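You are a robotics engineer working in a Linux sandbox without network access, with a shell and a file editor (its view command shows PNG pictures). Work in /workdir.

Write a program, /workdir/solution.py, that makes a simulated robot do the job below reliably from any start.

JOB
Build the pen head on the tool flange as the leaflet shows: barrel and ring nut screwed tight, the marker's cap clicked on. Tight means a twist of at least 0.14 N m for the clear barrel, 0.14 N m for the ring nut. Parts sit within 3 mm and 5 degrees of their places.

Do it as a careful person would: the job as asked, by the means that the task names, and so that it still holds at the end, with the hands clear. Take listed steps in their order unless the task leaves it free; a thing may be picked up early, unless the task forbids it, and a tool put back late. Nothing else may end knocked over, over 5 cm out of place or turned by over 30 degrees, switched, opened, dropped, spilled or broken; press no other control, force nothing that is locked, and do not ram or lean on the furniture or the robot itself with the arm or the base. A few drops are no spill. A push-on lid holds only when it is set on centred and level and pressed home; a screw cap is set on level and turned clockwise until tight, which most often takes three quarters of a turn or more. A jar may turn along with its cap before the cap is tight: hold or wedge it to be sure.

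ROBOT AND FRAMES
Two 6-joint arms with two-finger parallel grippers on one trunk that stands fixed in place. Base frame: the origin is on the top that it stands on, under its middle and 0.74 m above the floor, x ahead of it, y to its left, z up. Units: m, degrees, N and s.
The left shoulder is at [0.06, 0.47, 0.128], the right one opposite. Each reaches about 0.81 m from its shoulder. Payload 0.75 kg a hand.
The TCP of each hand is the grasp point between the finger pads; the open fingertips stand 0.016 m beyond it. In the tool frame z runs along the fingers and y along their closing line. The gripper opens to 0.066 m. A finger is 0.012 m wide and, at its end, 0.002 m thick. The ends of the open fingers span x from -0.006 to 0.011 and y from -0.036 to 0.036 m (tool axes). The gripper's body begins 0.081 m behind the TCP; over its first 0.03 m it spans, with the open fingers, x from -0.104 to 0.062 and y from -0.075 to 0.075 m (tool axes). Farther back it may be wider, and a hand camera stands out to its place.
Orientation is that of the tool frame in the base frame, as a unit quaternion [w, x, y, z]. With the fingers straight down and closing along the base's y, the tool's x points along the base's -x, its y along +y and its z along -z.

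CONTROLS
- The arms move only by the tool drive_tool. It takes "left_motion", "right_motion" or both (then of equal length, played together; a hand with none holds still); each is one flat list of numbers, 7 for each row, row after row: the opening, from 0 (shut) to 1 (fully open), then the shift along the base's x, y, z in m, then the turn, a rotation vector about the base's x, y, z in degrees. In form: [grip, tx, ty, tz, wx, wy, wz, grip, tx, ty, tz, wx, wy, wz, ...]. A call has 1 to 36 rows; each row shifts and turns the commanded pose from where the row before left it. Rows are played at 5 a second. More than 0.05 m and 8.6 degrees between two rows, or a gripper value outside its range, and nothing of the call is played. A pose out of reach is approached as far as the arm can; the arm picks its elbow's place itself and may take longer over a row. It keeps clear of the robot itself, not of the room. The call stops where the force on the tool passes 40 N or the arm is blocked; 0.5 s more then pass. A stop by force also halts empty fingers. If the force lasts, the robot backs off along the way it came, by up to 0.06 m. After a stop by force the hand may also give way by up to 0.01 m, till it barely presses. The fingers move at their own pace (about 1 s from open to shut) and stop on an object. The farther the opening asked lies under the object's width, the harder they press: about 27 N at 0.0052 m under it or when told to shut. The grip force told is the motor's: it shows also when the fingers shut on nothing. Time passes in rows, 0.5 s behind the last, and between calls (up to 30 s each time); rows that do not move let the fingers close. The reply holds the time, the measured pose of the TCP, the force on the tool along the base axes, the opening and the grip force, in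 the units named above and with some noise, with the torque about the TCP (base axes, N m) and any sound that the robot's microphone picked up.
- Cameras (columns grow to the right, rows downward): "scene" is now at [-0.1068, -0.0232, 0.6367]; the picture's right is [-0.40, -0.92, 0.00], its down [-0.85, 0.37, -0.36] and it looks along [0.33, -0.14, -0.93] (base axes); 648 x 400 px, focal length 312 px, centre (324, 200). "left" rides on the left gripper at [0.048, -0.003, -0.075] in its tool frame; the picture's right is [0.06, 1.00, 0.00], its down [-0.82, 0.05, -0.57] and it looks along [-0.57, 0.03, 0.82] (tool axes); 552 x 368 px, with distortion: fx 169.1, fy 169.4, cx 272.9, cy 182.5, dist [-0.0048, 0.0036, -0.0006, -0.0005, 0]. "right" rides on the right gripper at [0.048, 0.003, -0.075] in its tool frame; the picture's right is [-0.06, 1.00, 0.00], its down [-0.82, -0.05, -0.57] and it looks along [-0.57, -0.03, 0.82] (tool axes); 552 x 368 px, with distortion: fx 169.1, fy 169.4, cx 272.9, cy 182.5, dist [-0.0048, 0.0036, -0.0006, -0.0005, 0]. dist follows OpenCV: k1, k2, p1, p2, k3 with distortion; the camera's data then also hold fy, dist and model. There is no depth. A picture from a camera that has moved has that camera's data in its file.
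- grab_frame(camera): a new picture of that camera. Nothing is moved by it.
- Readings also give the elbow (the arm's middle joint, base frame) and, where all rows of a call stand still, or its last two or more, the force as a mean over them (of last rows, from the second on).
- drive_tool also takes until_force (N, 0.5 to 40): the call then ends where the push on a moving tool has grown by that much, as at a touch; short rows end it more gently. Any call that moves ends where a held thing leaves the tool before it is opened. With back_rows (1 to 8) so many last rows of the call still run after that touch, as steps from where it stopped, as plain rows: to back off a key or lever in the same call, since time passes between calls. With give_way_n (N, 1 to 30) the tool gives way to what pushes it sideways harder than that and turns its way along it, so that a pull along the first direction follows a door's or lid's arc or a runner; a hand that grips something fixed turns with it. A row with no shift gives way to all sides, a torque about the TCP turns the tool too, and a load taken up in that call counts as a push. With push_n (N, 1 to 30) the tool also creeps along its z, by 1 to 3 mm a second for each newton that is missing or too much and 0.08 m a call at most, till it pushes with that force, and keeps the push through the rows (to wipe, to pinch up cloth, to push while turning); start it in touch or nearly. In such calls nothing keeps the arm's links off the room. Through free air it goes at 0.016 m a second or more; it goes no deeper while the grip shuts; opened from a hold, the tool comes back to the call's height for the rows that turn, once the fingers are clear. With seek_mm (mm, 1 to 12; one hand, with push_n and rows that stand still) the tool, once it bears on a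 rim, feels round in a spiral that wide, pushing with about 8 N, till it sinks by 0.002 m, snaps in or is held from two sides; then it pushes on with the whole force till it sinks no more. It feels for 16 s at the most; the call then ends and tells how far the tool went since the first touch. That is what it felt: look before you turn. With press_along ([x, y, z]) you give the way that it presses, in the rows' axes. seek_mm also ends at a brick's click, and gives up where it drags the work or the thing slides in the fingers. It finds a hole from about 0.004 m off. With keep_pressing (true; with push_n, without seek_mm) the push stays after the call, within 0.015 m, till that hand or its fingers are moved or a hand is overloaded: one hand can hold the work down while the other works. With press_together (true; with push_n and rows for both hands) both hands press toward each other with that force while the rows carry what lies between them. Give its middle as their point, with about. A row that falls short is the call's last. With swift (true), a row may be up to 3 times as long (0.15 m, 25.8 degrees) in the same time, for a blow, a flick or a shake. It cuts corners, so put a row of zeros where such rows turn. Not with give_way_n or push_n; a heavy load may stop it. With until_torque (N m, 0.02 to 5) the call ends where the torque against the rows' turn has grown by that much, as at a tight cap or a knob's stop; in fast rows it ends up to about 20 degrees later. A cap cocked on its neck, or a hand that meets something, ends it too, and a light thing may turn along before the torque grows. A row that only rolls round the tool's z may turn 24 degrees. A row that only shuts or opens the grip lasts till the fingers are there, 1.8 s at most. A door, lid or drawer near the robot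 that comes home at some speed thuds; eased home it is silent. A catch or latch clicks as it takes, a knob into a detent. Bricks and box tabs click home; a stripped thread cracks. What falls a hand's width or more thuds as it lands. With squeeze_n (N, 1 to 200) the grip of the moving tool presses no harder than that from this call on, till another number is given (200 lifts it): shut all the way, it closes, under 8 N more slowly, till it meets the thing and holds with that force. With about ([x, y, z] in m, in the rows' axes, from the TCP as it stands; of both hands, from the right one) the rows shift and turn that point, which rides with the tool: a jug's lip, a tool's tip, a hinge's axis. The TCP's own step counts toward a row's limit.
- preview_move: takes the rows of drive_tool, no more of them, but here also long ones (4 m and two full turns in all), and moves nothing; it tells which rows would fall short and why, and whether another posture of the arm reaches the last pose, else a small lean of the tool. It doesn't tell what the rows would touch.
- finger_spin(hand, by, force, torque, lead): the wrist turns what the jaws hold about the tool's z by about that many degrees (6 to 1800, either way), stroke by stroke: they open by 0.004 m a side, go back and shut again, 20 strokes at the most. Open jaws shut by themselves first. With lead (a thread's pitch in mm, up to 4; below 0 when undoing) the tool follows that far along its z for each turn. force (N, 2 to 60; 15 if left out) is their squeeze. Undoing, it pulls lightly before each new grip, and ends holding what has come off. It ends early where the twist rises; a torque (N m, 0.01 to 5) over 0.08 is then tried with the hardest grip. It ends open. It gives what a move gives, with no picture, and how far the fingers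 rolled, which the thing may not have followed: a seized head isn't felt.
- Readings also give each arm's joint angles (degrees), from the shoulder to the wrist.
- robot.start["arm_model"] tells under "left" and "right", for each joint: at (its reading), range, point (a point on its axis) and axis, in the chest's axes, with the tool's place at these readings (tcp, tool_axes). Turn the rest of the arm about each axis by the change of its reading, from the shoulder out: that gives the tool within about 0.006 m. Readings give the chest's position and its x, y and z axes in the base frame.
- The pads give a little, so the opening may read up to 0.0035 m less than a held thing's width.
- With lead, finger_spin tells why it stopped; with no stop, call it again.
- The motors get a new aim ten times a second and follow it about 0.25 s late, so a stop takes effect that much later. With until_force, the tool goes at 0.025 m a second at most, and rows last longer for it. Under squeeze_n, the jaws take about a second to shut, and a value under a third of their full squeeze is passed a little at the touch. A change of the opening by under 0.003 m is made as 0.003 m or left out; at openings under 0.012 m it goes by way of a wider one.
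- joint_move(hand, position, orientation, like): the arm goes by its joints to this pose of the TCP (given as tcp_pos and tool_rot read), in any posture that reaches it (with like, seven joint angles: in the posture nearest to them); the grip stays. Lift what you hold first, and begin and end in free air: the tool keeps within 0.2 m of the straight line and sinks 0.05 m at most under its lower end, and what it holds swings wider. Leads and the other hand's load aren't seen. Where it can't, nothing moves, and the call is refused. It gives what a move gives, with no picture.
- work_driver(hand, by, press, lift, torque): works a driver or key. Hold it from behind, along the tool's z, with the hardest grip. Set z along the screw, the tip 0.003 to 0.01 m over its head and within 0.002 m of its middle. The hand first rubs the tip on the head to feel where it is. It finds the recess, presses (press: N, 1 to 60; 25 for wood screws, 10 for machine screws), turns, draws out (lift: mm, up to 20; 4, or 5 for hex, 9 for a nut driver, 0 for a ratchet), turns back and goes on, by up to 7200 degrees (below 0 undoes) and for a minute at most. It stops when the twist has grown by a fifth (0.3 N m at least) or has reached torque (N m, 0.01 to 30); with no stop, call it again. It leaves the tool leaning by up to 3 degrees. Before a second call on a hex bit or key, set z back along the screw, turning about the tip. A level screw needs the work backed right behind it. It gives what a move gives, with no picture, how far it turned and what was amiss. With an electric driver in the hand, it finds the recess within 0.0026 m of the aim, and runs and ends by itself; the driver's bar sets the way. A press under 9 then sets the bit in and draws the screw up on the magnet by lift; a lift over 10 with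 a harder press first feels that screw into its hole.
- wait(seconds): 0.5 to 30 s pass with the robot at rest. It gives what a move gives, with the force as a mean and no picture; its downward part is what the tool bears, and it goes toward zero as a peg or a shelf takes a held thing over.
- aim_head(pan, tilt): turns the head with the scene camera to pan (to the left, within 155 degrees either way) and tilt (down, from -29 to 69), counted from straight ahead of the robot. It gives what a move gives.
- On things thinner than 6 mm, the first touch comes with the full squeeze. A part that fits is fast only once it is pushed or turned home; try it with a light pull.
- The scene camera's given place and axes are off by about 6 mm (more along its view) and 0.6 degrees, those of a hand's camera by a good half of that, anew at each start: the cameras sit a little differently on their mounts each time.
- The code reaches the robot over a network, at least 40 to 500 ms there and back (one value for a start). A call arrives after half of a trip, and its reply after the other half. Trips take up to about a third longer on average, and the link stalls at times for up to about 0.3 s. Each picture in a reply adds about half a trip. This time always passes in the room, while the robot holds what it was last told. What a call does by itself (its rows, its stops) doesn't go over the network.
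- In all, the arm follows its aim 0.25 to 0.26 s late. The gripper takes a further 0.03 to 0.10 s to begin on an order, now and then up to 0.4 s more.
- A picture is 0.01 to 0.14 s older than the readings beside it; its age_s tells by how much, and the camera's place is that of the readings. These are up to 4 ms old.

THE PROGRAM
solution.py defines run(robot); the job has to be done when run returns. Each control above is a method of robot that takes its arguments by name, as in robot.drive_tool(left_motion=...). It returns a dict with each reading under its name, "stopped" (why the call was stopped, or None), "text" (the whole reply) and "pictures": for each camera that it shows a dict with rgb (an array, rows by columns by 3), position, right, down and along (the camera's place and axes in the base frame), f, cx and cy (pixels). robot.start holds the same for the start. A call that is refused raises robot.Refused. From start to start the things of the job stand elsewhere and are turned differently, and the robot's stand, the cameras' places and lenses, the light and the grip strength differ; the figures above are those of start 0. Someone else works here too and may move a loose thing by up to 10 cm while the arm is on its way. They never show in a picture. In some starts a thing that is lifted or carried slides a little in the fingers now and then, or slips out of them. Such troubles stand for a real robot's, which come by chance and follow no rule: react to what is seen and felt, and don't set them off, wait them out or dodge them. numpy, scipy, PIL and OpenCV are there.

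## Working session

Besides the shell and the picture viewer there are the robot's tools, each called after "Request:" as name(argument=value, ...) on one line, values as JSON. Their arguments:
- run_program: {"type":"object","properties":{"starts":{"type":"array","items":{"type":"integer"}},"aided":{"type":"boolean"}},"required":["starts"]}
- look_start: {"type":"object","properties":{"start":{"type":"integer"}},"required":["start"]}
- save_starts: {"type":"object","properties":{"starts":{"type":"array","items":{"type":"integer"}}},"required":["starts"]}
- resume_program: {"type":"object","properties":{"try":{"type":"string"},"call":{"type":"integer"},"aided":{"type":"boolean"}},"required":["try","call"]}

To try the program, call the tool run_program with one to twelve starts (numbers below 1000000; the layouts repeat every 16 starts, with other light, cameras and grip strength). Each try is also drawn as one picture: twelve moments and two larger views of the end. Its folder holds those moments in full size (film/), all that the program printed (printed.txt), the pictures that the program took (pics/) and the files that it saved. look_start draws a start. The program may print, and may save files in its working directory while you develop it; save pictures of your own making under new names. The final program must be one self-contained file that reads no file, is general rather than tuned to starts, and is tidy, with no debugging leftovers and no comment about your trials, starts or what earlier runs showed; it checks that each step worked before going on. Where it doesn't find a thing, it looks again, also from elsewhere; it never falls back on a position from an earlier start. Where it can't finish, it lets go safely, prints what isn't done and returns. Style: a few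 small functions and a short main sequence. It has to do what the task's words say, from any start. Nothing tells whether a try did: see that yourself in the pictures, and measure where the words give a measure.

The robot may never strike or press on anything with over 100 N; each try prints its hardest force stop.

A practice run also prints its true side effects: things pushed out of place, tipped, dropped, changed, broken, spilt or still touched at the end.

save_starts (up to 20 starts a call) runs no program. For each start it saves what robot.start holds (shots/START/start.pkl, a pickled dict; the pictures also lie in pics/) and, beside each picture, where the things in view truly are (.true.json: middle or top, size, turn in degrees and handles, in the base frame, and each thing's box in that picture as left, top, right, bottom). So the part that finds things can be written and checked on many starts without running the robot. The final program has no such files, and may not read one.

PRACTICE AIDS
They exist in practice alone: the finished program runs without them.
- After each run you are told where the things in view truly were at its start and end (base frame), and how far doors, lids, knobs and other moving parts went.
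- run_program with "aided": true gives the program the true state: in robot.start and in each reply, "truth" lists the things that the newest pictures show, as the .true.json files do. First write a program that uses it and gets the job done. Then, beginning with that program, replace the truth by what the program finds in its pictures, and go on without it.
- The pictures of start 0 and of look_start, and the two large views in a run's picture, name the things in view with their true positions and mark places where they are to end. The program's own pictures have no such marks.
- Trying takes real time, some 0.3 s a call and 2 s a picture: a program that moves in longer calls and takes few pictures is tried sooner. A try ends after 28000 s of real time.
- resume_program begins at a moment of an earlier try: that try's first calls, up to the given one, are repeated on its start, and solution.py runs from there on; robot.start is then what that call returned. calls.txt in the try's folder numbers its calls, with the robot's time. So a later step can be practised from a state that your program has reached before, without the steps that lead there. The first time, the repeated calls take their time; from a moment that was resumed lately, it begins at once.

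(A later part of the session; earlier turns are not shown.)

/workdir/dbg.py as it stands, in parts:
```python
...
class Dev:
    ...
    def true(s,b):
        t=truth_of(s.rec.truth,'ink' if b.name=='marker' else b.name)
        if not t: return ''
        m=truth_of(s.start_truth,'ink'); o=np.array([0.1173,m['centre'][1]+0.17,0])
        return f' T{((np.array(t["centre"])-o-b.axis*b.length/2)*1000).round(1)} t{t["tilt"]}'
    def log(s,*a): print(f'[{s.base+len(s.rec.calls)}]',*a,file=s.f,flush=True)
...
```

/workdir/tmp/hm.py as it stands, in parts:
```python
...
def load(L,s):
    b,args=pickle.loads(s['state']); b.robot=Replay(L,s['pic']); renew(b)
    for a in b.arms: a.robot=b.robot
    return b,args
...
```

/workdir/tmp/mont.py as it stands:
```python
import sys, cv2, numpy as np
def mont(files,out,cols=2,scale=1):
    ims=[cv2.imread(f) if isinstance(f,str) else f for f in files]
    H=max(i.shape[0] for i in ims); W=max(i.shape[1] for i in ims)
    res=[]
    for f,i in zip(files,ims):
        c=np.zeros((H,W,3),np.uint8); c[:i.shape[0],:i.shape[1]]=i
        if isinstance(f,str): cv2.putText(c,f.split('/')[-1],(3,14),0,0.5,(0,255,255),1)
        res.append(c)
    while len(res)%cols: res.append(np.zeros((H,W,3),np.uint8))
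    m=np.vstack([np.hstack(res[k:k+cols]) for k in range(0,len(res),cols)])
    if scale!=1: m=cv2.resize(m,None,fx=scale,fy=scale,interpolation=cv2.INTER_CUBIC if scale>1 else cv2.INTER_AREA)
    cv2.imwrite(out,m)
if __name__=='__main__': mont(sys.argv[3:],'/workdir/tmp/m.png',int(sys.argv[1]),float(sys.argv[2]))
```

```bash
cd /workdir; cat src/h_build.py dbg.py
```

```text
# ---------------------------------------------------------------- watching the work

def watch(bench, helper, place, poses):
    """Bring a hand's camera to the side of a place, clear of the other hand at these poses."""
    plans = []
    for bearing, away, above in itertools.product((90, 75, 105, 60, 120), (0.09, 0.11, 0.13, 0.15), (0.03, 0.06, 0.09)):
        side = heading(helper.side * bearing * DEG)
        pose = hand_pose(place + side * away + UP * above, helper.side * bearing * DEG, 35 * DEG)
        plans.append((-(away + 0.2 * abs(above - 0.06) + 0.02 * abs(side[0])) / 3, helper, [pose]))
    helper.open_to(FULL_OPENING)
    bodies = bench.things(helper.twin.load) + [bench.hand(helper.twin, pose) for pose in poses]
    bench.begin('watch', plans, bodies, floor=0.04)


def measure(bench, part, span):
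    """Look with both hands at a part that is over the flange, within a span in mm of where it is thought to be.
    Returns the views."""
    views = [arm.look() for arm in bench.arms]
    for view in views:
        view.believe(view.pose, 0.7, 0.4)
    others = bench.things(part, bench.flange) + [bench.hand(arm) for arm in bench.arms]
    fit(views, [bench.flange], [part, *others], reaches=(3, 2))
    slide(views, part, [bench.flange, *others], (span, span, span), 1)
    fit(views, [part.believe(part.pose, 2), bench.flange], others, reaches=(3, 2, 1.5, 1.5))
    straight, support = part.pose, part.support
    fit(views, [part.believe(part.pose, 2, (5, 5, 0)), bench.flange], others, reaches=(4, 3, 2, 1.5, 1.5))
    if angle(part.axis, straight[:3, 2]) * part.length < 2 * MM or part.support < support + 0.05:
        part.pose, part.support = straight, support
    arm = bench.holder(part)
    if arm:
        arm.hold = inverse(arm.pose) @ part.pose
    return views


def is_on_flange(bench, part):
    """Look for a part around its place on the flange; if it is there, it gets the pose that it has."""
    part.pose = frame(pos=bench.flange.at(part.seat + 2 * MM))
    views = measure(bench, part, 6)
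    others = bench.things(part) + [bench.hand(arm) for arm in bench.arms]
    return part.support + max(rate(view, part, part.pose, others, 1)[0] for view in views) > 1.1


def locate(bench, part):
    """Find a part: on the flange if it was last there, else on the bench with the head, else with the hands."""
    part.known = part in bench.racked
    if apart(part.place, bench.flange.place) < 0.015:
        part.pose = frame(pos=bench.flange.at(part.rest))
        if not part.is_faint:
            for arm in bench.arms:
                watch(bench, arm, part.at(part.length), [arm.twin.pose])
        part.known = part.is_faint or is_on_flange(bench, part)
    bench.park(*bench.arms)
    part.is_set_in = part.known and apart(part.place, bench.flange.place) < 3 * MM and part.place[2] < part.rest + 3 * MM
    if not part.known or part in bench.racked:
        bench.take_stock()
    if not part.known:
        bench.search(part)


def fetch(bench, part):
    """The arm that holds the part from its upper end, after whatever it takes to get there."""
    for _ in range(5):
        arm = bench.holder(part)
        if arm is None:
            locate(bench, part)
            arm = pick(bench, part)
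        if -arm.hold[2, 2] > STRAIGHT:
            return arm
        if part.is_long and abs(arm.hold[2, 2]) < 0.4:
            return hand_over(bench, arm)
        put_down(bench, arm)
    raise Trouble(f'the {part.name} does not get upright')


# ---------------------------------------------------------------- setting parts in

def line_up(bench, arm, place):
    """Hold the load's lower end at a place, by eye if the part shows well."""
    for _ in range(3):
        arm.settle(arm.putting(place), 0.6 * MM, 8)
        if not arm.load.is_faint:
            measure(bench, arm.load, 3)
        if apart(arm.foot, place) < 0.9 * MM:
            break


def pass_gate(bench, arm, gate, below):
    """Lower the load from just over a gate down to a height; where it catches, feel around for the way in."""
    for _ in range(4):
        glide(arm, arm.putting(gate + UP * 5 * MM), 8 * MM)
        line_up(bench, arm, gate + UP * 4 * MM)
        glide(arm, arm.putting(np.r_[gate[:2], below - 4 * MM]), 4 * MM, 7 * MM)
        if arm.foot[2] > below + 3.5 * MM:
            arm.drive(np.zeros((3, 6)), push_n=4, seek_mm=4, press_along=[0, 0, -1])
            if arm.foot[2] < below + 3.5 * MM:
                arm.settle(arm.putting(np.r_[gate[:2], arm.foot[2] + MM]), 1.5 * MM, 4)
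        if arm.foot[2] < below + 4.5 * MM and apart(arm.foot, gate) < 5 * MM:
            return
    raise Trouble(f'the {arm.load.name} does not go in')


def check_plunger(bench, view):
    """Before the barrel hides it, make sure that the plunger still stands on the spring."""
    plunger = bench.parts['plunger']
    if rate(view, plunger, plunger.pose, bench.things(plunger), 2)[0] < 0.5:
        bench.built.remove(plunger)
        raise Trouble('the plunger has left its place')


def set_in(bench, arm):
    """Carry the load over the flange and lower it until it rests in its place."""
    part, gates, plans = arm.load, [bench.flange.at(height) for height in arm.load.gates], []
    if part.name == 'bush':
        gates[0] = bench.built[-1].at(bench.built[-1].length)
    places = gates[0] + UP * 15 * MM, bench.flange.at(part.seat)
    for rank, yaw in enumerate((150, 180, 135, 210, 30, 0)):
        swivel = UP * (arm.side * yaw * DEG - np.arctan2(arm.pose[1, 0], arm.pose[0, 0]))
        plans.append((-0.01 * rank, arm, [moved(arm.putting(place), rotation=swivel, about=place) for place in places]))
    poses = bench.begin(f'set the {part.name} in', plans, bench.things(part, bench.flange, *bench.built))[1]
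    if not part.is_faint:
        watch(bench, arm.twin, places[0], poses)
        measure(bench, part, 6)
    if part.name == 'barrel':
        check_plunger(bench, arm.twin.look())
    for gate in gates:
        pass_gate(bench, arm, gate, part.rest if gate is gates[-1] else gate[2] - 10 * MM)


def rise(bench, arm, part):
    """Lift the open hand off a part that has been set in."""
    top = max(body.at(body.length)[2] for body in [part, *bench.built])
    glide(arm, raised(arm.pose, top + FINGERTIP + 15 * MM), 15 * MM, 25 * MM)


# ---------------------------------------------------------------- fastening

STROKE = 165 * DEG
TIGHT = 0.14
THREAD_PITCH = 1.5 * MM


def twist(arm, part, angle, **options):
    """Turn the hand clockwise about the part's axis; returns how far it turned."""
    start, count = arm.roll(arm.q), int(abs(angle) / (40 * DEG)) + 1
    turns = np.arange(1, count + 1) * angle / count
    arm.move(*[moved(arm.pose, rotation=-UP * turned, about=part.place) for turned in turns], **options)
    return arm.roll(arm.q) - start


def regrip(arm, part):
    """Take hold of a part on its thread with the wrist wound back, and so lightly that the thread cannot strip."""
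    let_go(arm, part)
    grasp = part.pose @ end_grasp(part, (275 - 25 * arm.side) * DEG)
    twist(arm, part, arm.roll(arm.posture(grasp)) - arm.roll(arm.q))
    arm.settle(grasp, 1.2 * MM, 6)
    close_on(arm, part, 0.8 / part.waist)


def tighten(arm, part, friction):
    """Turn on in small steps to the thread's stop; returns the highest twist that the part bore."""
    most = 0.0
    for _ in range(8):
        twist(arm, part, 4 * DEG)
        most = max(most, arm.torque - friction)
        if most > 2.2 * TIGHT:
            break
    return most


def screw(bench, arm, part):
    bench.park(arm.twin)
    let_go(arm, part)
    turned, frictions = 0.0, [0.1]
    for _ in range(12):
        part.pose = frame(pos=bench.flange.at(max(part.rest - THREAD_PITCH * turned / (2 * np.pi), part.seat)))
        regrip(arm, part)
        turned += twist(arm, part, STROKE, until_torque=0.12)
        if not arm.reply['stopped']:
            frictions.append(arm.torque)
        elif tighten(arm, part, np.median(frictions)) > 1.2 * TIGHT:
            return
    raise Trouble(f'the {part.name} does not get tight')


def push_until_snap(arm):
    """Push down in short steps until the snap is heard or the hand has given way; returns whether it was."""
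    start = arm.pose
    for _ in range(10):
        if 'snap' in arm.heard or arm.pose[2, 3] < start[2, 3] - 6 * MM or arm.reply[arm.name + '_force'][2] > 30:
            break
        gap = pose_gap(start, arm.pose)
        arm.nudge(np.r_[gap[:2], -3 * MM, gap[3:]])
    arm.drive([np.r_[UP * 6 * MM, 0, 0, 0]])
    return 'snap' in arm.heard


def click(bench, arm, part):
    """Press the cap home while holding it; if the fingers slide first, press on its top with their tips."""
    if push_until_snap(arm):
        return
    let_go(arm, part)
    part.pose = frame(pos=bench.flange.at(part.rest))
    rise(bench, arm, part)
    arm.open_to(0)
    touch = pinching(part.at(part.length), arm.side * 150 * DEG)
    arm.settle(moved(touch, UP * 6 * MM), 0.6 * MM)
    glide(arm, moved(touch, -UP * 4 * MM), 4 * MM, 7 * MM)
    pressed = push_until_snap(arm)
    rise(bench, arm, part)
    if not pressed:
        raise Trouble('the cap does not click on')


# ---------------------------------------------------------------- the job

def inspect(bench, arm, part):
    """Make sure by eye that a part which has been let go sits in its place."""
    watch(bench, arm.twin, part.at(part.length), [arm.pose])
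    if not is_on_flange(bench, part):
        raise Trouble(f'the {part.name} is not on the flange')
    error = part.place - bench.flange.at(part.seat)
    if part.name == 'plunger' and error[2] < -5 * MM:
        bench.built.pop().pose = frame()
        bench.park(arm.twin, arm)
        pick(bench, part)
        raise Trouble('the spring is not under the plunger')
    if np.linalg.norm(error[:2]) > 3 * MM or not -4 * MM < error[2] < 2 * MM:
        raise Trouble(f'the {part.name} does not sit right')


def add(bench, part):
    """One step of the leaflet."""
    for arm in bench.arms:
        if arm.load not in (None, part):
            put_down(bench, arm)
    arm = fetch(bench, part)
    if not part.is_set_in:
        arm.heard = ''
        set_in(bench, arm)
    if part.name in ('barrel', 'nut'):
        screw(bench, arm, part)
    if part.name == 'cap':
        click(bench, arm, part)
    let_go(arm, part)
    rise(bench, arm, part)
    if not part.is_faint:
        inspect(bench, arm, part)
    bench.built.append(part)
    bench.park(arm.twin, arm)


def back_off(bench):
    """Draw both hands back from whatever they were at, and park the empty ones."""
    for arm in sorted(bench.arms, key=lambda arm: arm.load is not None):
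        if not arm.load:
            arm.open_to(max(arm.width + PLAY, 0.04))
        if arm.pose[2, 2] < -0.95:
            glide(arm, raised(arm.pose, 0.25), 15 * MM, 25 * MM)
        elif not arm.load:
            arm.move(arm.pose @ frame(pos=-0.04 * UP), stride=15 * MM)
    bench.park(*[arm for arm in bench.arms if not arm.load])


def missing(bench):
    return [part for part in bench.parts.values() if part not in bench.built]


def build(bench, setbacks=15):
    """Add the parts in their order; after a setback, draw back and go on from how things then stand."""
    for setback in range(setbacks):
        try:
            if setback:
                back_off(bench)
            while missing(bench):
                add(bench, missing(bench)[0])
            return
        except (Trouble, bench.robot.Refused) as trouble:
            print(f'Setback: {trouble}.')


def clear_hands(bench):
    back_off(bench)
    for arm in bench.arms:
        if arm.load:
            put_down(bench, arm)
    bench.park(*bench.arms)


def run(robot):
    bench = Bench(robot)
    try:
        bench.survey()
        build(bench)
        clear_hands(bench)
    except (Trouble, robot.Refused) as trouble:
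        print(f'Stopped: {trouble}.')
    names = [part.name for part in missing(bench)]
    print('Not fitted: ' + ', '.join(names) if names else 'The pen head is built.')
import sys; sys.path[:0]=['/workdir','/workdir/tmp']
import pen, pickle, numpy as np, cv2, glob
from pen import *
from mont import mont
np.set_printoptions(suppress=True,linewidth=200,precision=2)
def last(pat='*'): return sorted(glob.glob('/workdir/runs/'+pat))[-1]
def draw(v,pts=(),box=None,size=450,text=''):
    pts=[p for p in pts if len(p)]
    if box is None:
        allp=np.vstack(pts); lo,hi=allp.min(0),allp.max(0); c=(lo+hi)/2; h=(hi-lo).max()/2*1.15+6
    else: c=np.array(box[:2]); h=box[2]
    s=size/(2*h); M=np.array([[s,0,size/2-c[0]*s],[0,s,size/2-c[1]*s]])
    im=cv2.warpAffine(np.ascontiguousarray(np.clip(v.image,0,255).astype(np.uint8)[:,:,::-1]),M,(size,size),flags=cv2.INTER_CUBIC)
    cols=[(0,0,255),(0,255,0),(255,255,0),(255,0,255),(0,255,255),(255,0,0)]
    for k,p in enumerate(pts):
        for q in (p-c)*s+size/2:
            if np.all(np.abs(q)<1e4): cv2.circle(im,(int(q[0]*8),int(q[1]*8)),8,cols[k%len(cols)],-1,cv2.LINE_AA,3)
    cv2.putText(im,text,(3,14),0,0.45,(0,255,255),1)
    return im
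def show(v,bodies,others=(),**k):
    return draw(v,[v.project(o.world) for o in outlines([v],bodies,[*bodies,*others])],**k)
class Rec:
    """records every picture with the state of the arms"""
    def __init__(s,robot): s.robot=robot; s.start=robot.start; s.Refused=robot.Refused; s.pics=[]; s.calls=[]; s.truth=robot.start.get('truth'); s.arms=[]; s.tag=''
    def __getattr__(s,n):
        f=getattr(s.robot,n)
        def g(**k):
            r=f(**k); s.calls.append((n,{a:b for a,b in k.items()},{a:b for a,b in r.items() if a not in('pictures',)},s.tag))
            if r.get('truth'): s.truth=r['truth']
            if n=='grab_frame': s.pics.append(dict(call=len(s.calls),cam=k['camera'],pic=r['pictures'][k['camera']],truth=r.get('truth'),tag=s.tag,arms={a.name:dict(pose=a.pose,mount=a.mount,width=a.width,q=a.q) for a in s.arms}))
            return r
        return g
    def save(s,**extra): pickle.dump(dict(pics=s.pics,calls=s.calls,start=s.start,**extra),open('log.pkl','wb'))
class FakeArm:
    def __init__(s,d): s.__dict__.update(d)
def view_of(p):
    if p['cam']=='scene': return View(p['pic'],camera_pose(p['pic']))
    a=FakeArm(p['arms'][p['cam']]); return View(p['pic'],a.pose@a.mount,a)
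def truth_of(t,name):
    t=t['things'] if isinstance(t,dict) else t
    for x in t or []:
        if name in x['name']: return x

import os, time, traceback, copy
class Dev:
    """hooks pen's functions to log what they do"""
    def __init__(s,robot,overlays=True):
        s.rec=Rec(robot); s.f=open('out.txt','w'); s.n=0; s.base=0; s.depth=[]; os.makedirs('ov',exist_ok=True); s.bench=None; s.fits=[]
        fit0=pen.fit
        def fit(views,bodies,others=(),**k):
            named=[b for b in bodies if hasattr(b,'name')]
            if named: before=([ (v.pose,v.prior,v.doubt) for v in views],[(getattr(b,'name',None),b.pose,b.prior,b.doubt) for b in bodies])
            seen=fit0(views,bodies,others,**k)
            if named and overlays:
                s.n+=1; ims=[]
                for v in views:
                    c=np.vstack([v.project(apply(b.pose,b.corners)) for b in named]); c=np.clip(c,0,[552,368]); lo,hi=c.min(0),c.max(0)
                    O=[o for o in seen if o.view is v]; px=[v.project(o.world) for o in O]; ok=[o.trust*(np.abs(o.misses())<0.8)>0.5 for o in O]
                    good=np.vstack([p[k] for p,k in zip(px,ok)]+[np.zeros((0,2))]); bad=np.vstack([p[~k] for p,k in zip(px,ok)]+[np.full((1,2),-999.)])
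                    im=draw(v,[bad,good],box=(*(lo+hi)/2,(hi-lo).max()*0.6+10),size=300)[::-1,::-1].copy()
                    cv2.putText(im,f'{s.n} {s.depth[-1] if s.depth else ""} {named[0].name}',(3,14),0,0.45,(0,255,255),1); ims.append(im)
                cv2.imwrite(f'ov/{s.n:03d}.png',np.hstack(ims))
                s.log(f'  fit{s.n}',*[f'{b.name} s{b.support:.2f} {s.rel(b)}{s.true(b)}' for b in named],*[f'flange s{b.support:.2f}' for b in bodies if b not in named])
                if 0: s.fits.append(dict(n=s.n,pics=list(range(len(s.rec.pics)-len(views),len(s.rec.pics))),before=before,after=[b.pose for b in bodies],views=[v.pose for v in views],others=[(b.solids if not hasattr(b,'name') else b.name,b.pose) for b in others],step=s.depth[-1:] ))
            return seen
        pen.fit=fit
    def rel(s,b):
        o=s.bench.flange.place
        return f'{((b.place-o)*1000).round(1)} ax{(np.degrees(b.axis[:2])).round(1)}'
    def true(s,b):
        t=truth_of(s.rec.truth,'ink' if b.name=='marker' else b.name)
        if not t: return ''
        m=truth_of(s.start_truth,'ink'); o=np.array([0.1173,m['centre'][1]+0.17,0])
        return f' T{((np.array(t["centre"])-o-b.axis*b.length/2)*1000).round(1)} t{t["tilt"]}'
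    def log(s,*a): print(f'[{s.base+len(s.rec.calls)}]',*a,file=s.f,flush=True)
    def trace(s,*names):
        for n in names:
            owner=pen
            if '.' in n: c,n=n.split('.'); owner=getattr(pen,c)
            def wrap(f,n):
                def g(*a,**k):
                    s.depth.append(n); s.rec.tag=n; s.log(n,*[getattr(x,'name','') for x in a])
                    try: return f(*a,**k)
                    except pen.Trouble as e: s.log('  TROUBLE in',n,':',e); raise
                    finally: s.depth.pop()
                return g
            setattr(owner,n,wrap(getattr(owner,n),n))
    def new(s):
        s.start_truth=s.rec.start.get('truth'); s.bench=Bench(s.rec); s.rec.arms=s.bench.arms; return s.bench
    def mark(s,name):
        open(f'ck_{name}.pkl','wb').write(freeze(s.bench,s.base+len(s.rec.calls),s.start_truth)); s.log('MARK',name)
    def attach(s,b):
        b.robot=s.rec; s.bench=b; s.rec.arms=b.arms
        for a in b.arms: a.robot=s.rec
    def resume(s,run,name):
        if isinstance(name,int):
            L=pickle.load(open(last(run)+'/log.pkl','rb')); sn=next(x for x in L['snaps'] if x['call']==name); b=pickle.loads(sn['state'])[0]; s.base=name; s.start_truth=L['start_truth']
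        else: b,(s.base,s.start_truth)=pickle.load(open(f'{last(run)}/ck_{name}.pkl','rb'))
        s.attach(b)
        for p in pen.make_parts():
            q=b.parts[p.name]; q.__dict__.update({k:v for k,v in p.__dict__.items() if k not in('pose','prior','known','doubt','ruled_out','is_set_in')}); q.__dict__.setdefault('is_set_in',False)
        return b
    def run(s,go):
        try: go(s)
        except Exception: s.log(traceback.format_exc())
        finally: s.rec.save(fits=s.fits)
    def shot(s,*cams):
        for c in cams: s.rec.grab_frame(camera=c)
        s.log('truth',*[f"{t['name'].split()[-1]}{t['centre']}t{t['tilt']}y{t['yaw']}" for t in s.rec.truth if 'leaf' not in t['name']])
def heard(r):
    return str(r.get('heard',''))+' '+str(r['stopped'] or '')
def freeze(b,*args):
    rob=b.robot; reps=[a.reply for a in b.arms]; b.robot=None
    for a in b.arms: a.robot=None; a.reply={k:v for k,v in a.reply.items() if k not in('pictures','text','truth','arm_model')}
    try: return pickle.dumps((b,args))
    finally:
        b.robot=rob
        for a,r in zip(b.arms,reps): a.robot=rob; a.reply=r
def full(robot,resume=None,then=None):
    """runs pen.run with logging"""
    d=Dev(robot); d.snaps=[]; t0=time.time()
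    d.trace(*[n for n in 'pick hand_over set_in pass_gate screw click rise back_off locate Bench.search Bench.survey put_down inspect'.split() if '.' in n or hasattr(pen,n)])
    def snap(n):
        f=getattr(pen,n)
        def g(b,*a,**k):
            rec=dict(fn=n,state=freeze(b,*a),kw=k,pic=len(d.rec.pics),call=d.base+len(d.rec.calls),fit=d.n+1); d.snaps.append(rec); d.depth.append(n)
            try: return f(b,*a,**k)
            finally: d.depth.pop()
        setattr(pen,n,g)
    for n in('measure','refine','measure_offered'): snap(n)
    def after(owner,n,msg):
        f=getattr(owner,n)
        def g(*a,**k):
            c=len(d.rec.calls); r=f(*a,**k); m=msg(r,len(d.rec.calls)-c,*a)
            if m: d.log('   ',n,m)
            return r
        setattr(owner,n,g)
    def gap(a,g): return (pose_gap(g,a.pose)[:3]*1000).round(1)
    after(pen,'glide',lambda r,c,a,g,*x:f'{r} n{c} gap{gap(a,g)} f{a.reply[a.name+"_force"]}'+(f' foot {(a.pose@a.hold)[2,3]*1000:.1f}' if a.load else ''))
    after(pen.Arm,'settle',lambda r,c,a,g,*x:f'{r} n{c} gap{gap(a,g)} {np.degrees(np.linalg.norm(pose_gap(g,a.pose)[3:])):.1f}')
    after(pen,'twist',lambda r,c,a,p,ang:f'{ang/DEG:.0f} got {r/DEG:.1f} m{a.torque} w{a.width} {"STOP" if a.reply["stopped"] else ""}' if ang>0 else '')
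    after(pen,'close_on',lambda r,c,a,p,*x:f'{a.name} w{a.width} F{a.reply[a.name+"_gripper_force"]}')
    after(pen,'tighten',lambda r,c,*a:f'{r:.2f}')
    after(pen,'push_until_snap',lambda r,c,*a:f'{r} n{c}')
    after(pen,'is_on_flange',lambda r,c,*a:f'{r}')
    def hp(p): return f'{(p[:3,3]*1000).round()} yaw{np.degrees(np.arctan2(-p[0,1],p[1,1]))+180:.0f} pitch{np.degrees(np.arcsin(p[2,0]))*-1:.0f}'
    after(pen.Bench,'begin',lambda r,c,b,t,*a:f'{t}: {r[0].name} n{c} {hp(r[1][-1])}')
    drive0=pen.Arm.drive
    def drive(a,steps,**k):
        r=drive0(a,steps,**k)
        if 'seek_mm' in k: d.log('    SEEK',d.rel(Body([],a.pose@a.hold)),r['stopped'] and r['stopped'][30:70])
        elif 'out of reach' in r['text']: d.log('    STALL',a.name,hp(a.pose))
        return r
    pen.Arm.drive=drive
    after(pen,'sight_flange',lambda r,c,v,f,s:'' if r else f'FAILED {f.support:.2f}')
    after(pen.Arm,'drive',lambda r,c,a,*x:f'{a.name} EVENT {heard(r)}' if heard(r).strip() and 'torque grew' not in heard(r) else '')
    after(pen.Bench,'find',lambda r,c,b,v,p:f'{p.name} {d.rel(p)}{d.true(p)}' if r else f'{p.name} NOT FOUND')
    add0=pen.add
    def add(b,p):
        d.mark('pre_'+p.name+('' if not os.path.exists(f'ck_pre_{p.name}.pkl') else f'_{d.base+len(d.rec.calls)}')); return add0(b,p)
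    pen.add=add
    pen.print=lambda *a:(d.log('PRINT',*a),print(*a))
    B=pen.Bench.__init__
    def init(s,r): B(s,r); d.bench=s; d.rec.arms=s.arms; d.start_truth=d.rec.start.get('truth')
    pen.Bench.__init__=init
    try:
        if resume:
            b=d.resume(*resume)
            if then: then(d,b)
            else:
                pen.build(b); pen.clear_hands(b)
        elif then: b=pen.Bench(d.rec); b.survey(); then(d,b)
        else: pen.run(d.rec)
        d.log('END',f'real {time.time()-t0:.0f}s cpu {time.process_time():.0f}s')
    except Exception: d.log('CRASH',traceback.format_exc())
    finally: d.rec.save(snaps=d.snaps,start_truth=d.start_truth)
```

```bash
cd /workdir; ls runs | tail -12; cat tmp/sum.py; cat tmp/ed.py; grep -v "STALL\|  fit\|settle" runs/026_start9/out.txt | cut -c1-170 | sed -n '1,200p' | awk 'NR>55' | head -150
```

```text
020_start5
020_start6
020_start7
020_start8
020_start9
021_start1
022_start3
023_start9
024_start9
025_start9
026_start1
026_start9
import sys,glob,re,pickle
# sum.py RUNGLOB : one-line verdicts and notable events
for d in sorted(glob.glob('/workdir/runs/'+sys.argv[1]),key=lambda d:(d.split('_start')[0],int(d.split('start')[1]))):
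    T=open(d+'/out.txt').read().split('\n')
    ev=[re.sub(r'\s+',' ',l)[:110] for l in T if re.search(r'PRINT|CRASH|Error|STALL|FAILED|EVENT(?!.*snap)|put_down |search',l) and 'TROUBLE' not in l and 'it sank' not in l and 'is built' not in l]
    part=''; seeks=[]
    for l in T:
        m=re.search(r'MARK pre_([a-z]+)',l); part=m[1] if m else part
        if 'SEEK' in l: seeks.append(part[:3])
    print(d.split('/')[-1],'BUILT' if any('is built' in l for l in T) else 'NOT BUILT',T[-2][:40],'seeks',*seeks,'tight',*[l.split()[-1] for l in T if ' tighten ' in l])
    for e in ev[:int(sys.argv[2]) if sys.argv[2:] else 8]: print('     ',e)
def sub(f,a,b):
    f='/workdir/'+f; s=open(f).read(); assert s.count(a)==1,(f,a,s.count(a)); open(f,'w').write(s.replace(a,b))
def between(f,a,b,new):
    f='/workdir/'+f; s=open(f).read(); i=s.index(a); j=s.index(b,i) if b else len(s); open(f,'w').write(s[:i]+new+s[j:])
[186]     glide True n4 gap[0.2 0.4 0.2] f[0.0, 1.0, -3.4] foot 62.5
[186] hand_over  right
[189]     begin hand the barrel over: right n2 [146.  63. 210.] yaw101 pitch-43
[191]     begin hand the barrel over: left n2 [129. 110. 230.] yaw87 pitch41
[206]     close_on left w0.0288 F32.8
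[210] set_in  left
[212]     begin set the barrel in: left n2 [128. -29. 121.] yaw164 pitch-0
[215]     begin watch: right n2 [ 126. -157.  185.] yaw270 pitch35
[218] pass_gate  left  
[221]     glide True n3 gap[-0.9  0.2 -1.4] f[2.0, -8.2, 0.9] foot 86.5
[229]     glide True n5 gap[0.4 0.1 1. ] f[1.3, -0.5, -1.0] foot 65.0
[229] pass_gate  left  
[233]     glide True n4 gap[-0.8 -0.5 -1.1] f[0.9, -2.6, 0.1] foot 39.1
[251]     glide False n9 gap[ 0.8 -0.3 -2.2] f[-3.5, 13.1, 5.5] foot 24.8
[251] screw  left barrel
[261]     close_on left w0.0293 F25.2
[262]     twist 165 got 164.5 m0.12 w0.0293 
[268]     close_on left w0.0288 F25.4
[269]     twist 165 got 164.5 m0.13 w0.0287 
[275]     close_on left w0.0293 F25.8
[276]     twist 165 got 164.5 m0.11 w0.0294 
[282]     close_on left w0.0286 F25.8
[283]     twist 165 got 164.2 m0.15 w0.0286 
[289]     close_on left w0.0294 F25.9
[290]     twist 165 got 164.6 m0.12 w0.0294 
[295]     close_on left w0.0288 F25.4
[296]     twist 165 got 164.5 m0.11 w0.0286 
[302]     close_on left w0.0293 F25.1
[303]     twist 165 got 84.1 m-0.24 w0.0294 STOP
[304]     twist 4 got 2.2 m0.28 w0.0294 
[305]     twist 4 got 4.0 m0.3 w0.0294 
[306]     twist 4 got 4.1 m0.34 w0.0293 
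[307]     twist 4 got 4.0 m0.26 w0.0293 
[308]     twist 4 got 3.8 m0.21 w0.0288 
[309]     twist 4 got 3.9 m0.34 w0.0286 
[310]     twist 4 got 3.8 m0.46 w0.0286 
[310]     tighten 0.34
[311] rise  left barrel
[316]     glide True n5 gap[ 0.3 -1.3 -1.2] f[-1.6, 4.8, -0.4]
[316] inspect  left barrel
[319]     begin watch: right n2 [ 126. -137.  182.] yaw270 pitch35
[321]     is_on_flange True
[325] MARK pre_marker
[325] locate  marker
[326]     find nut [  -8.3 -331.7    0.1] ax[0. 0.] T[  -9.3 -328.    -0.1] t0
[326]     find bush [ 41.7 113.2   0.1] ax[0. 0.] T[ 40.7 111.   -0.1] t0
[326] pick  marker
[330]     begin take the marker: right n2 [ 156. -196.   91.] yaw250 pitch-0
[333]     begin take the marker: right n2 [ 157. -197.   91.] yaw250 pitch-0
[347]     glide True n11 gap[1.  0.3 0.7] f[-1.4, 0.9, 0.0]
[354]     close_on right w0.0118 F32.9
[358]     glide True n4 gap[-0.  -0.7 -0.2] f[-0.1, 0.5, -3.3] foot 49.9
[358] set_in  right
[362]     begin set the marker in: right n4 [128. -26. 151.] yaw210 pitch-0
[365]     begin watch: left n2 [126.  83. 227.] yaw90 pitch35
[367] pass_gate  right  
[368]     glide True n1 gap[ 0.9 -0.5  0.9] f[0.6, 8.4, 1.0] foot 126.1
[376]     glide True n5 gap[ 0.3  0.2 -1.3] f[0.5, 0.8, 1.0] foot 109.3
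[376] pass_gate  right  
[379]     glide True n3 gap[-0.2  0.2 -0.5] f[0.5, 0.4, 2.0] foot 85.5
[392]     glide False n10 gap[-0.4 -0.4 -2.7] f[-0.8, -2.6, 10.9] foot 60.7
[393] rise  right marker
[401]     glide True n8 gap[ 0.7 -0.1 -0.6] f[0.1, 0.3, 2.2]
[401] inspect  right marker
[404]     begin watch: left n2 [127.  83. 249.] yaw90 pitch35
[406]     is_on_flange True
[410] MARK pre_bush
[410] locate  bush
[411]     find nut [  -8.3 -331.7    0.1] ax[0. 0.] T[  -9.3 -328.    -0.1] t0
[411]     find bush [ 42.7 112.2   0.1] ax[0. 0.] T[ 40.7 111.   -0.1] t0
[411] pick  bush
[415]     begin take the bush: left n2 [170.  83.  26.] yaw110 pitch-0
[418]     begin take the bush: left n2 [165.  84.  24.] yaw110 pitch-0
[427]     glide True n4 gap[0.6 0.  1.1] f[-1.0, 2.6, -2.1]
[429]     close_on left w0.0272 F32.7
[433]     glide True n4 gap[ 0.8  0.5 -0.1] f[0.2, -0.7, -3.2] foot 43.6
[433] set_in  left
[437]   TROUBLE in set_in : the bush slipped out of the fingers
[437] PRINT Setback: the bush slipped out of the fingers.
[437] back_off 
[440]     glide True n2 gap[ 0.2 -0.3  0.2] f[-0.3, 7.4, -3.6]
[441]     glide True n0 gap[0. 0. 0.] f[-0.5, -1.0, -0.9]
[443] MARK pre_bush_443
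[443] locate  bush
[446]     begin watch: left n2 [126.  63. 190.] yaw90 pitch35
[449]     begin watch: right n2 [ 126. -117.  190.] yaw270 pitch35
[451]     is_on_flange True
[455] pick  bush
[459]     begin take the bush: right n2 [126. -25. 139.] yaw270 pitch-0
[463]     glide True n3 gap[ 0.1 -0.6  0.1] f[0.7, -0.4, 0.8]
[464]     close_on right w0.0272 F32.7
[465] rise  right bush
[471]     glide True n6 gap[ 0.7 -0.4  0.5] f[-0.9, -5.9, -2.1]
[471] inspect  right bush
[474]     begin watch: left n2 [125. 123. 160.] yaw90 pitch35
[476]     is_on_flange True
[480] MARK pre_nut
[480] locate  nut
[481]     find nut [  -8.3 -331.7    0.1] ax[0. 0.] T[  -9.3 -328.    -0.1] t0
[481] pick  nut
[614]     begin take the nut: right n131 [ 118. -349.   25.] yaw270 pitch-30
[629]     begin take the nut: right n14 [ 117. -351.   25.] yaw250 pitch-10
[641]     glide False n6 gap[ 2.7  4.8 -7.7] f[-0.2, -0.6, -2.4]
[641]   TROUBLE in pick : the fingers were stopped above the nut
[641] PRINT Setback: the fingers were stopped above the nut.
[641] back_off 
[642]     glide True n0 gap[0. 0. 0.] f[-1.2, 0.5, -1.3]
[658]     glide True n15 gap[-0.4 -1.4  0.3] f[-0.5, -1.8, -3.1]
[660] MARK pre_nut_660
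[660] locate  nut
[661]     find nut [  -8.3 -331.7    0.1] ax[0. 0.] T[  -9.3 -328.    -0.1] t0
[661] pick  nut
[680]     begin take the nut: right n17 [ 120. -354.   25.] yaw250 pitch-10
[695]     begin take the nut: right n14 [ 118. -352.   25.] yaw250 pitch-10
[705]     glide False n5 gap[ 2.9  4.4 -8.3] f[1.2, 0.3, -3.1]
[705]   TROUBLE in pick : the fingers were stopped above the nut
[705] PRINT Setback: the fingers were stopped above the nut.
[705] back_off 
[706]     glide True n0 gap[0. 0. 0.] f[0.2, -1.4, 0.9]
[722]     glide True n15 gap[ 0.3  0.4 -0.3] f[0.0, -0.4, -2.7]
[724] MARK pre_nut_724
[724] locate  nut
[725]     find nut [  -8.3 -331.7    0.1] ax[0. 0.] T[  -9.3 -328.    -0.1] t0
[725] pick  nut
[744]     begin take the nut: right n17 [ 120. -354.   25.] yaw250 pitch-10
[759]     begin take the nut: right n14 [ 118. -352.   25.] yaw250 pitch-10
[770]     glide False n6 gap[ 2.5  4.8 -7.5] f[0.6, -0.5, -2.3]
[770]   TROUBLE in pick : the fingers were stopped above the nut
[770] PRINT Setback: the fingers were stopped above the nut.
[770] back_off 
[771]     glide True n0 gap[0. 0. 0.] f[-1.4, 0.3, -0.9]
[787]     glide True n15 gap[-0.6 -1.   0.5] f[0.5, -2.1, -1.9]
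[789] MARK pre_nut_789
[789] locate  nut
[790]     find nut [  -8.3 -331.7    0.1] ax[0. 0.] T[  -9.3 -328.    -0.1] t0
[790] pick  nut
[809]     begin take the nut: right n17 [ 120. -354.   25.] yaw250 pitch-10
[824]     begin take the nut: right n14 [ 118. -352.   25.] yaw250 pitch-10
[835]     glide False n5 gap[ 1.8  4.1 -5.9] f[0.0, 0.5, -3.5]
[835]   TROUBLE in pick : the fingers were stopped above the nut
[835] PRINT Setback: the fingers were stopped above the nut.
[835] back_off 
[836]     glide True n0 gap[0. 0. 0.] f[-0.3, -0.4, -0.1]
[852]     glide True n15 gap[ 0.  -0.1  0.2] f[-1.4, -1.2, -2.9]
[854] MARK pre_nut_854
```

View /workdir/start0/pics/000_scene.png

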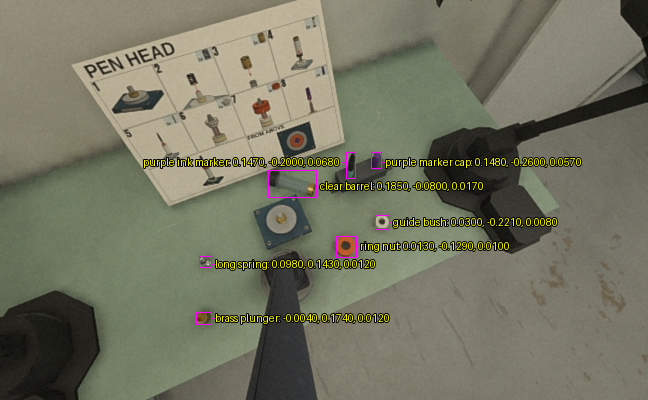

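```bash
cd /workdir; ls shots/0 shots/0/pics; python3 - <<'E'
import json,glob
for s in range(16):
    f=glob.glob(f'shots/{s}/pics/*scene*.true.json')[0]
    t=json.load(open(f)); t=t['things'] if isinstance(t,dict) else t
    print(s,' '.join(f"{x['name'].split()[-1][:4]}({x['centre'][0]*1000:.0f},{x['centre'][1]*1000:.0f}{',y%d'%x['yaw'] if 'barrel' in x['name'] else ''})" for x in t if 'leaf' not in x['name']))
E
grep -v "STALL\|  fit\|settle\|twist" runs/026_start1/out.txt | cut -c1-150 | head -130
```

```text
shots/0:
pics
start.pkl

shots/0/pics:
000_left.json
000_left.png
000_left.true.json
000_right.json
000_right.png
000_right.true.json
000_scene.json
000_scene.png
000_scene.true.json
0 spri(98,143) plun(-4,174) mark(147,-200) bush(30,-221) barr(185,-80,y-49) nut(13,-129) cap(148,-260)
1 spri(79,-71) plun(139,134) mark(147,-150) bush(5,-121) barr(180,-63,y93) nut(181,-323) cap(148,-210)
2 spri(76,318) plun(147,220) mark(147,-200) bush(68,-232) barr(73,184,y60) nut(-7,-216) cap(148,-260)
3 spri(165,144) plun(74,177) mark(147,-200) bush(160,-130) barr(57,-162,y-147) nut(-33,-190) cap(148,-260)
4 spri(86,-136) plun(139,176) mark(147,-200) bush(62,-274) barr(46,136,y-32) nut(64,-189) cap(148,-260)
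5 spri(192,109) plun(39,226) mark(147,-200) bush(198,-8) barr(168,-94,y17) nut(35,-188) cap(148,-260)
6 spri(54,278) plun(-56,161) mark(147,-150) bush(13,-188) barr(105,93,y-8) nut(-14,-103) cap(148,-210)
7 spri(190,-111) plun(-45,-203) mark(147,-200) bush(164,51) barr(36,162,y-52) nut(3,-125) cap(148,-260)
8 spri(77,-105) plun(-33,165) mark(147,-150) bush(189,-186) barr(190,8,y-97) nut(185,135) cap(148,-210)
9 spri(135,184) plun(88,107) mark(147,-200) bush(158,81) barr(88,-150,y-65) nut(108,-358) cap(148,-260)
10 spri(33,201) plun(81,-203) mark(147,-200) bush(205,42) barr(105,96,y-65) nut(205,-326) cap(148,-260)
11 spri(23,102) plun(48,261) mark(147,-200) bush(-28,-84) barr(111,109,y160) nut(53,-167) cap(148,-260)
12 spri(103,120) plun(-37,196) mark(147,-200) bush(66,-181) barr(74,207,y46) nut(22,-96) cap(148,-260)
13 spri(11,160) plun(14,115) mark(147,-200) bush(264,-279) barr(95,-117,y156) nut(155,76) cap(148,-260)
14 spri(105,-66) plun(2,330) mark(147,-150) bush(-23,-243) barr(95,154,y130) nut(278,-219) cap(148,-210)
15 spri(196,-140) plun(42,92) mark(147,-200) bush(103,-133) barr(156,187,y-65) nut(-2,-105) cap(148,-260)
[0] survey 
[35] MARK pre_spring
[35] locate  spring
[36]     find nut [  63.3 -346.8    0.1] ax[0. 0.] T[  63.7 -343.    -0.1] t0
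[36]     find barrel [  63.5 -133.9   18.5] ax[ 0.  57.3] T[  62.7 -133.    18.7] t92
[36]     find bush [-112.6 -142.9    0.1] ax[0. 0.] T[-112.3 -141.    -0.1] t0
[36]     find plunger [ 23.8 115.8  -0. ] ax[0. 0.] T[ 21.7 114.   -0.1] t0
[36]     find spring [-38.6 -91.5  -0. ] ax[0. 0.] T[-38.3 -91.    0. ] t0
[36] pick  spring
[41]     begin take the spring: right n3 [ 88. -73.  28.] yaw270 pitch10
[44]     begin take the spring: right n2 [ 86. -71.  28.] yaw280 pitch10
[53]     glide True n4 gap[-0.4 -0.7 -0.3] f[0.4, 1.8, 1.8]
[55]     close_on right w0.0153 F32.7
[60]     glide True n5 gap[-0.5 -0.6 -0.3] f[0.7, 1.1, -3.4] foot 44.3
[60] set_in  right
[64]     begin set the spring in: right n4 [125.  19.  61.] yaw210 pitch10
[64] pass_gate  right  
[66]     glide True n2 gap[0.1 0.5 0.1] f[0.3, 1.1, 2.6] foot 56.9
[82]     glide False n12 gap[ 0.5  0.2 -2. ] f[-1.0, -1.6, 2.9] foot 30.0
[83] rise  right spring
[86]     glide True n3 gap[ 1.7 -0.9 -0.2] f[0.1, -0.4, -2.3]
[88] MARK pre_plunger
[88] locate  plunger
[89]     find nut [  63.3 -346.8    0.1] ax[0. 0.] T[  63.7 -343.    -0.1] t0
[89]     find barrel [  63.5 -133.9   18.5] ax[ 0.  57.3] T[  62.7 -133.    18.7] t92
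[89]     find bush [-112.6 -143.9    0.1] ax[0. 0.] T[-112.3 -141.    -0.1] t0
[89]     find plunger [ 23.8 115.8  -0. ] ax[0. 0.] T[ 21.7 114.   -0.1] t0
[89] pick  plunger
[93]     begin take the plunger: left n2 [151. 134.  27.] yaw110 pitch-0
[96]     begin take the plunger: left n2 [149. 133.  26.] yaw110 pitch-0
[102]     glide True n3 gap[-0.6  0.1 -0.6] f[1.2, -0.3, 2.1]
[103]     close_on left w0.0195 F33.0
[107]     glide True n4 gap[-0.2 -0.3  0. ] f[1.0, 0.0, -4.3] foot 44.6
[107] set_in  left
[109]   TROUBLE in set_in : the plunger slipped out of the fingers
[109] PRINT Setback: the plunger slipped out of the fingers.
[109] back_off 
[118]     glide True n8 gap[0.3 0.  0.7] f[0.5, -0.3, -1.9]
[119]     glide True n0 gap[0. 0. 0.] f[0.5, 0.9, -0.5]
[121] MARK pre_plunger_121
[121] locate  plunger
[122]     find nut [  63.3 -346.8    0.1] ax[0. 0.] T[  63.7 -343.    -0.1] t0
[122]     find barrel [  63.5 -133.9   18.5] ax[ 0.  57.3] T[  62.7 -133.    18.7] t92
[122]     find bush [-112.6 -142.9    0.1] ax[0. 0.] T[-112.3 -141.    -0.1] t0
[122]     find plunger [-68.3  43.2  10.4] ax[-53.8 -19.6] T[-67.   42.1  11. ] t90
[122] pick  plunger
[126]     begin take the plunger: left n2 [53. 61. 19.] yaw200 pitch-20
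[129]     begin take the plunger: left n2 [53. 62. 17.] yaw205 pitch-20
[137]     glide True n4 gap[ 0.4 -1.9 -0.6] f[-0.3, 3.4, 0.7]
[142]     close_on left w0.0196 F32.9
[147]     glide True n5 gap[-0.4  1.3 -1.1] f[-0.3, -3.8, -1.9] foot 55.1
[147] put_down  left
[149]     begin put the plunger down: left n2 [128. 260.  21.] yaw180 pitch-22
[157]     glide True n8 gap[ 0.1  0.6 -0.6] f[0.6, -0.3, 1.9] foot 9.0
[162]     glide True n4 gap[ 0.8 -0.7  0.1] f[0.4, 0.5, -3.5]
[162] locate  plunger
[165]     find nut [  63.3 -346.8    0.1] ax[0. 0.] T[  63.7 -343.    -0.1] t0
[165]     find barrel [  63.5 -133.9   18.5] ax[ 0.  57.3] T[  62.7 -133.    18.7] t92
[165]     find bush [-112.6 -142.9    0.1] ax[0. 0.] T[-112.3 -141.    -0.1] t0
[165]     find plunger [  7.4 238.1  10.4] ax[-57.3   0. ] T[  5.8 236.   11. ] t90
[165] pick  plunger
[169]     begin take the plunger: left n2 [116. 258.  19.] yaw180 pitch40
[172]     begin take the plunger: left n2 [116. 255.  19.] yaw180 pitch40
[182]     glide True n5 gap[ 0.2 -1.   0.7] f[0.5, 2.2, 0.8]
[187]     close_on left w0.0196 F33.4
[191]     glide True n4 gap[-0.4  0.4  0.7] f[0.8, -0.5, -4.0] foot 54.2
[191] put_down  left
[193]   TROUBLE in put_down : the plunger slipped out of the fingers
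[193] PRINT Setback: the plunger slipped out of the fingers.
[193] back_off 
[196]     glide True n0 gap[0. 0. 0.] f[0.6, -0.3, 1.1]
[198] MARK pre_plunger_198
[198] locate  plunger
[199]     find nut [  63.3 -346.8    0.1] ax[0. 0.] T[  63.7 -343.    -0.1] t0
[199]     find barrel [  63.5 -133.9   18.5] ax[ 0.  57.3] T[  62.7 -133.    18.7] t92
[199]     find bush [-112.6 -142.9    0.1] ax[0. 0.] T[-112.3 -141.    -0.1] t0
[199]     find plunger [  2.6 282.8  10.4] ax[-43.9 -36.8] T[ -0.1 279.7  11. ] t90
[199] pick  plunger
[203]     begin take the plunger: left n2 [115. 291.  19.] yaw220 pitch40
[204]   TROUBLE in pick : the plunger is not where it was seen
[204] PRINT Setback: the plunger is not where it was seen.
[204] back_off 
[207]     glide True n0 gap[0. 0. 0.] f[-0.4, 0.5, -0.6]
[209] MARK pre_plunger_209
[209] locate  plunger
[210]     find nut [  63.3 -346.8    0.1] ax[0. 0.] T[  63.7 -343.    -0.1] t0
[210]     find barrel [  63.5 -133.9   18.5] ax[ 0.  57.3] T[  62.7 -133.    18.7] t92
[210]     find bush [-112.6 -142.9    0.1] ax[0. 0.] T[-112.3 -141.    -0.1] t0
[210]     find plunger [-72.4 247.8  10.4] ax[-43.9 -36.8] T[-74.1 244.7  11. ] t90
[210] pick  plunger
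[214]     begin take the plunger: left n2 [ 40. 256.  19.] yaw220 pitch40
[218]     begin take the plunger: left n3 [ 50. 261.  19.] yaw39 pitch40
[229]     glide False n6 gap[  1.2  -2.2 -10.4] f[-0.6, -2.1, -2.1]
[229]   TROUBLE in pick : the fingers were stopped above the plunger
[229] PRINT Setback: the fingers were stopped above the plunger.
[229] back_off 
[232]     glide True n0 gap[0. 0. 0.] f[0.6, -1.1, -0.4]
[234] MARK pre_plunger_234
[234] locate  plunger
[235]     find nut [  63.3 -346.8    0.1] ax[0. 0.] T[  63.7 -343.    -0.1] t0
[235]     find barrel [  63.5 -133.9   18.5] ax[ 0.  57.3] T[  62.7 -133.    18.7] t92
[235]     find bush [-112.6 -143.9    0.1] ax[0. 0.] T[-112.3 -141.    -0.1] t0
[235]     find plunger [-72.4 247.8  10.4] ax[-43.9 -36.8] T[-74.1 244.7  11. ] t90
[235] pick  plunger
[239]     begin take the plunger: left n2 [ 40. 256.  19.] yaw220 pitch40
[245]     begin take the plunger: left n5 [ 50. 261.  19.] yaw38 pitch40
[257]     glide False n7 gap[ 1.6 -2.7 -9.3] f[0.7, 0.4, -3.3]
[257]   TROUBLE in pick : the fingers were stopped above the plunger
[257] PRINT Setback: the fingers were stopped above the plunger.
[257] back_off 
[260]     glide True n0 gap[0. 0. 0.] f[-0.4, 0.0, -0.5]
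[262] MARK pre_plunger_262
[262] locate  plunger
[263]     find nut [  63.3 -346.8    0.1] ax[0. 0.] T[  63.7 -343.    -0.1] t0
[263]     find barrel [  63.5 -133.9   18.5] ax[ 0.  57.3] T[  62.7 -133.    18.7] t92
[263]     find bush [-112.6 -143.9    0.1] ax[0. 0.] T[-112.3 -141.    -0.1] t0
[263]     find plunger [-72.4 247.8  10.4] ax[-43.9 -36.8] T[-74.1 244.7  11. ] t90
[263] pick  plunger
[267]     begin take the plunger: left n2 [ 40. 256.  19.] yaw220 pitch40
[271]     begin take the plunger: left n3 [ 50. 261.  19.] yaw39 pitch40
[280]     glide False n6 gap[  3.   -3.3 -11.3] f[-0.5, -1.1, -3.6]
[280]   TROUBLE in pick : the fingers were stopped above the plunger
[280] PRINT Setback: the fingers were stopped above the plunger.
[280] back_off 
[283]     glide True n0 gap[0. 0. 0.] f[1.4, 1.7, 1.8]
[285] MARK pre_plunger_285
[285] locate  plunger
[286]     find nut [  63.3 -346.8    0.1] ax[0. 0.] T[  63.7 -343.    -0.1] t0
[286]     find barrel [  63.5 -133.9   18.5] ax[ 0.  57.3] T[  62.7 -133.    18.7] t92
[286]     find bush [-112.6 -143.9    0.1] ax[0. 0.] T[-112.3 -141.    -0.1] t0
```

```bash
cd /workdir; cat solution.py; sed -n '/^\[629\]/,/^\[641\]/p' runs/026_start9/out.txt | cut -c1-150; python3 - <<'E'
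import sys; sys.path[:0]=['/workdir']
import pickle, pen
L=pickle.load(open('runs/026_start9/log.pkl','rb'))
print([(s['fn'][:3],s['call']) for s in L['snaps'] if s['call']>600])
for i in (627,628,636,637,638,639,640):
    c=L['calls'][i]; print(i+1,c[0],c[2]['text'][:420].replace('\n',' ') if c[0]=='preview_move' else [l for l in c[2]['text'].split('\n') if 'reach' in l], [k for k in c[2] if not k.startswith(('left','right','chest'))])
E
```

```text
import sys; sys.path[:0]=['/workdir','/workdir/tmp']
import dbg
def run(robot): dbg.full(robot)
[629]     begin take the nut: right n14 [ 117. -351.   25.] yaw250 pitch-10
[634]     settle True n5 gap[-0.1  0.4  1.3] 0.5
[635]   fit45 nut s0.64 [ -10.5 -329.5   -0. ] ax[-0. -0.] T[  -9.3 -328.    -0. ] t0
[635]     settle True n0 gap[ 0.1 -0.6 -1.2] 0.5
[638]     STALL right [ 117. -352.   31.] yaw250 pitch-10
[639]     STALL right [ 117. -352.   31.] yaw250 pitch-10
[640]     STALL right [ 117. -352.   30.] yaw250 pitch-10
[641]     glide False n6 gap[ 2.7  4.8 -7.7] f[-0.2, -0.6, -2.4]
[('ref', 614), ('ref', 634), ('ref', 680), ('ref', 698), ('ref', 744), ('ref', 763), ('ref', 809), ('ref', 827), ('ref', 874), ('ref', 890), ('ref', 938), ('ref', 953), ('mea', 971), ('mea', 983), ('mea', 993), ('mea', 1003), ('mea', 1024), ('mea', 1034), ('mea', 1044), ('mea', 1059), ('mea', 1069), ('mea', 1079), ('mea', 1094), ('mea', 1104), ('mea', 1114), ('ref', 1149), ('ref', 1154), ('mea', 1172), ('mea', 1184), ('mea', 1200), ('mea', 1205), ('mea', 1293), ('ref', 1307), ('ref', 1310), ('mea', 1332), ('mea', 1338), ('mea', 1368)]
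628 preview_move every row is in reach ['stopped', 'text', 'every row is in reach', 'truth']
629 drive_tool [] ['stopped', 'text', 'clock', 'head pan, tilt', 'truth']
637 drive_tool [] ['stopped', 'text', 'clock', 'head pan, tilt', 'truth']
638 drive_tool ["right hand out of reach, approached as far as the arm can: row 1 (row 1: the arm would meet the robot's body; short by 0.004 m and 0.0 degrees)"] ['stopped', 'text', 'clock', 'head pan, tilt', 'truth']
639 drive_tool ["right hand out of reach, approached as far as the arm can: row 1 (row 1: the arm would meet the robot's body; short by 0.004 m and 0.0 degrees)"] ['stopped', 'text', 'clock', 'head pan, tilt', 'truth']
640 drive_tool ["right hand out of reach, approached as far as the arm can: row 1 (row 1: the arm would meet the robot's body; short by 0.003 m and 0.0 degrees)"] ['stopped', 'text', 'clock', 'head pan, tilt', 'truth']
641 drive_tool [] ['stopped', 'text', 'clock', 'head pan, tilt', 'truth']
```

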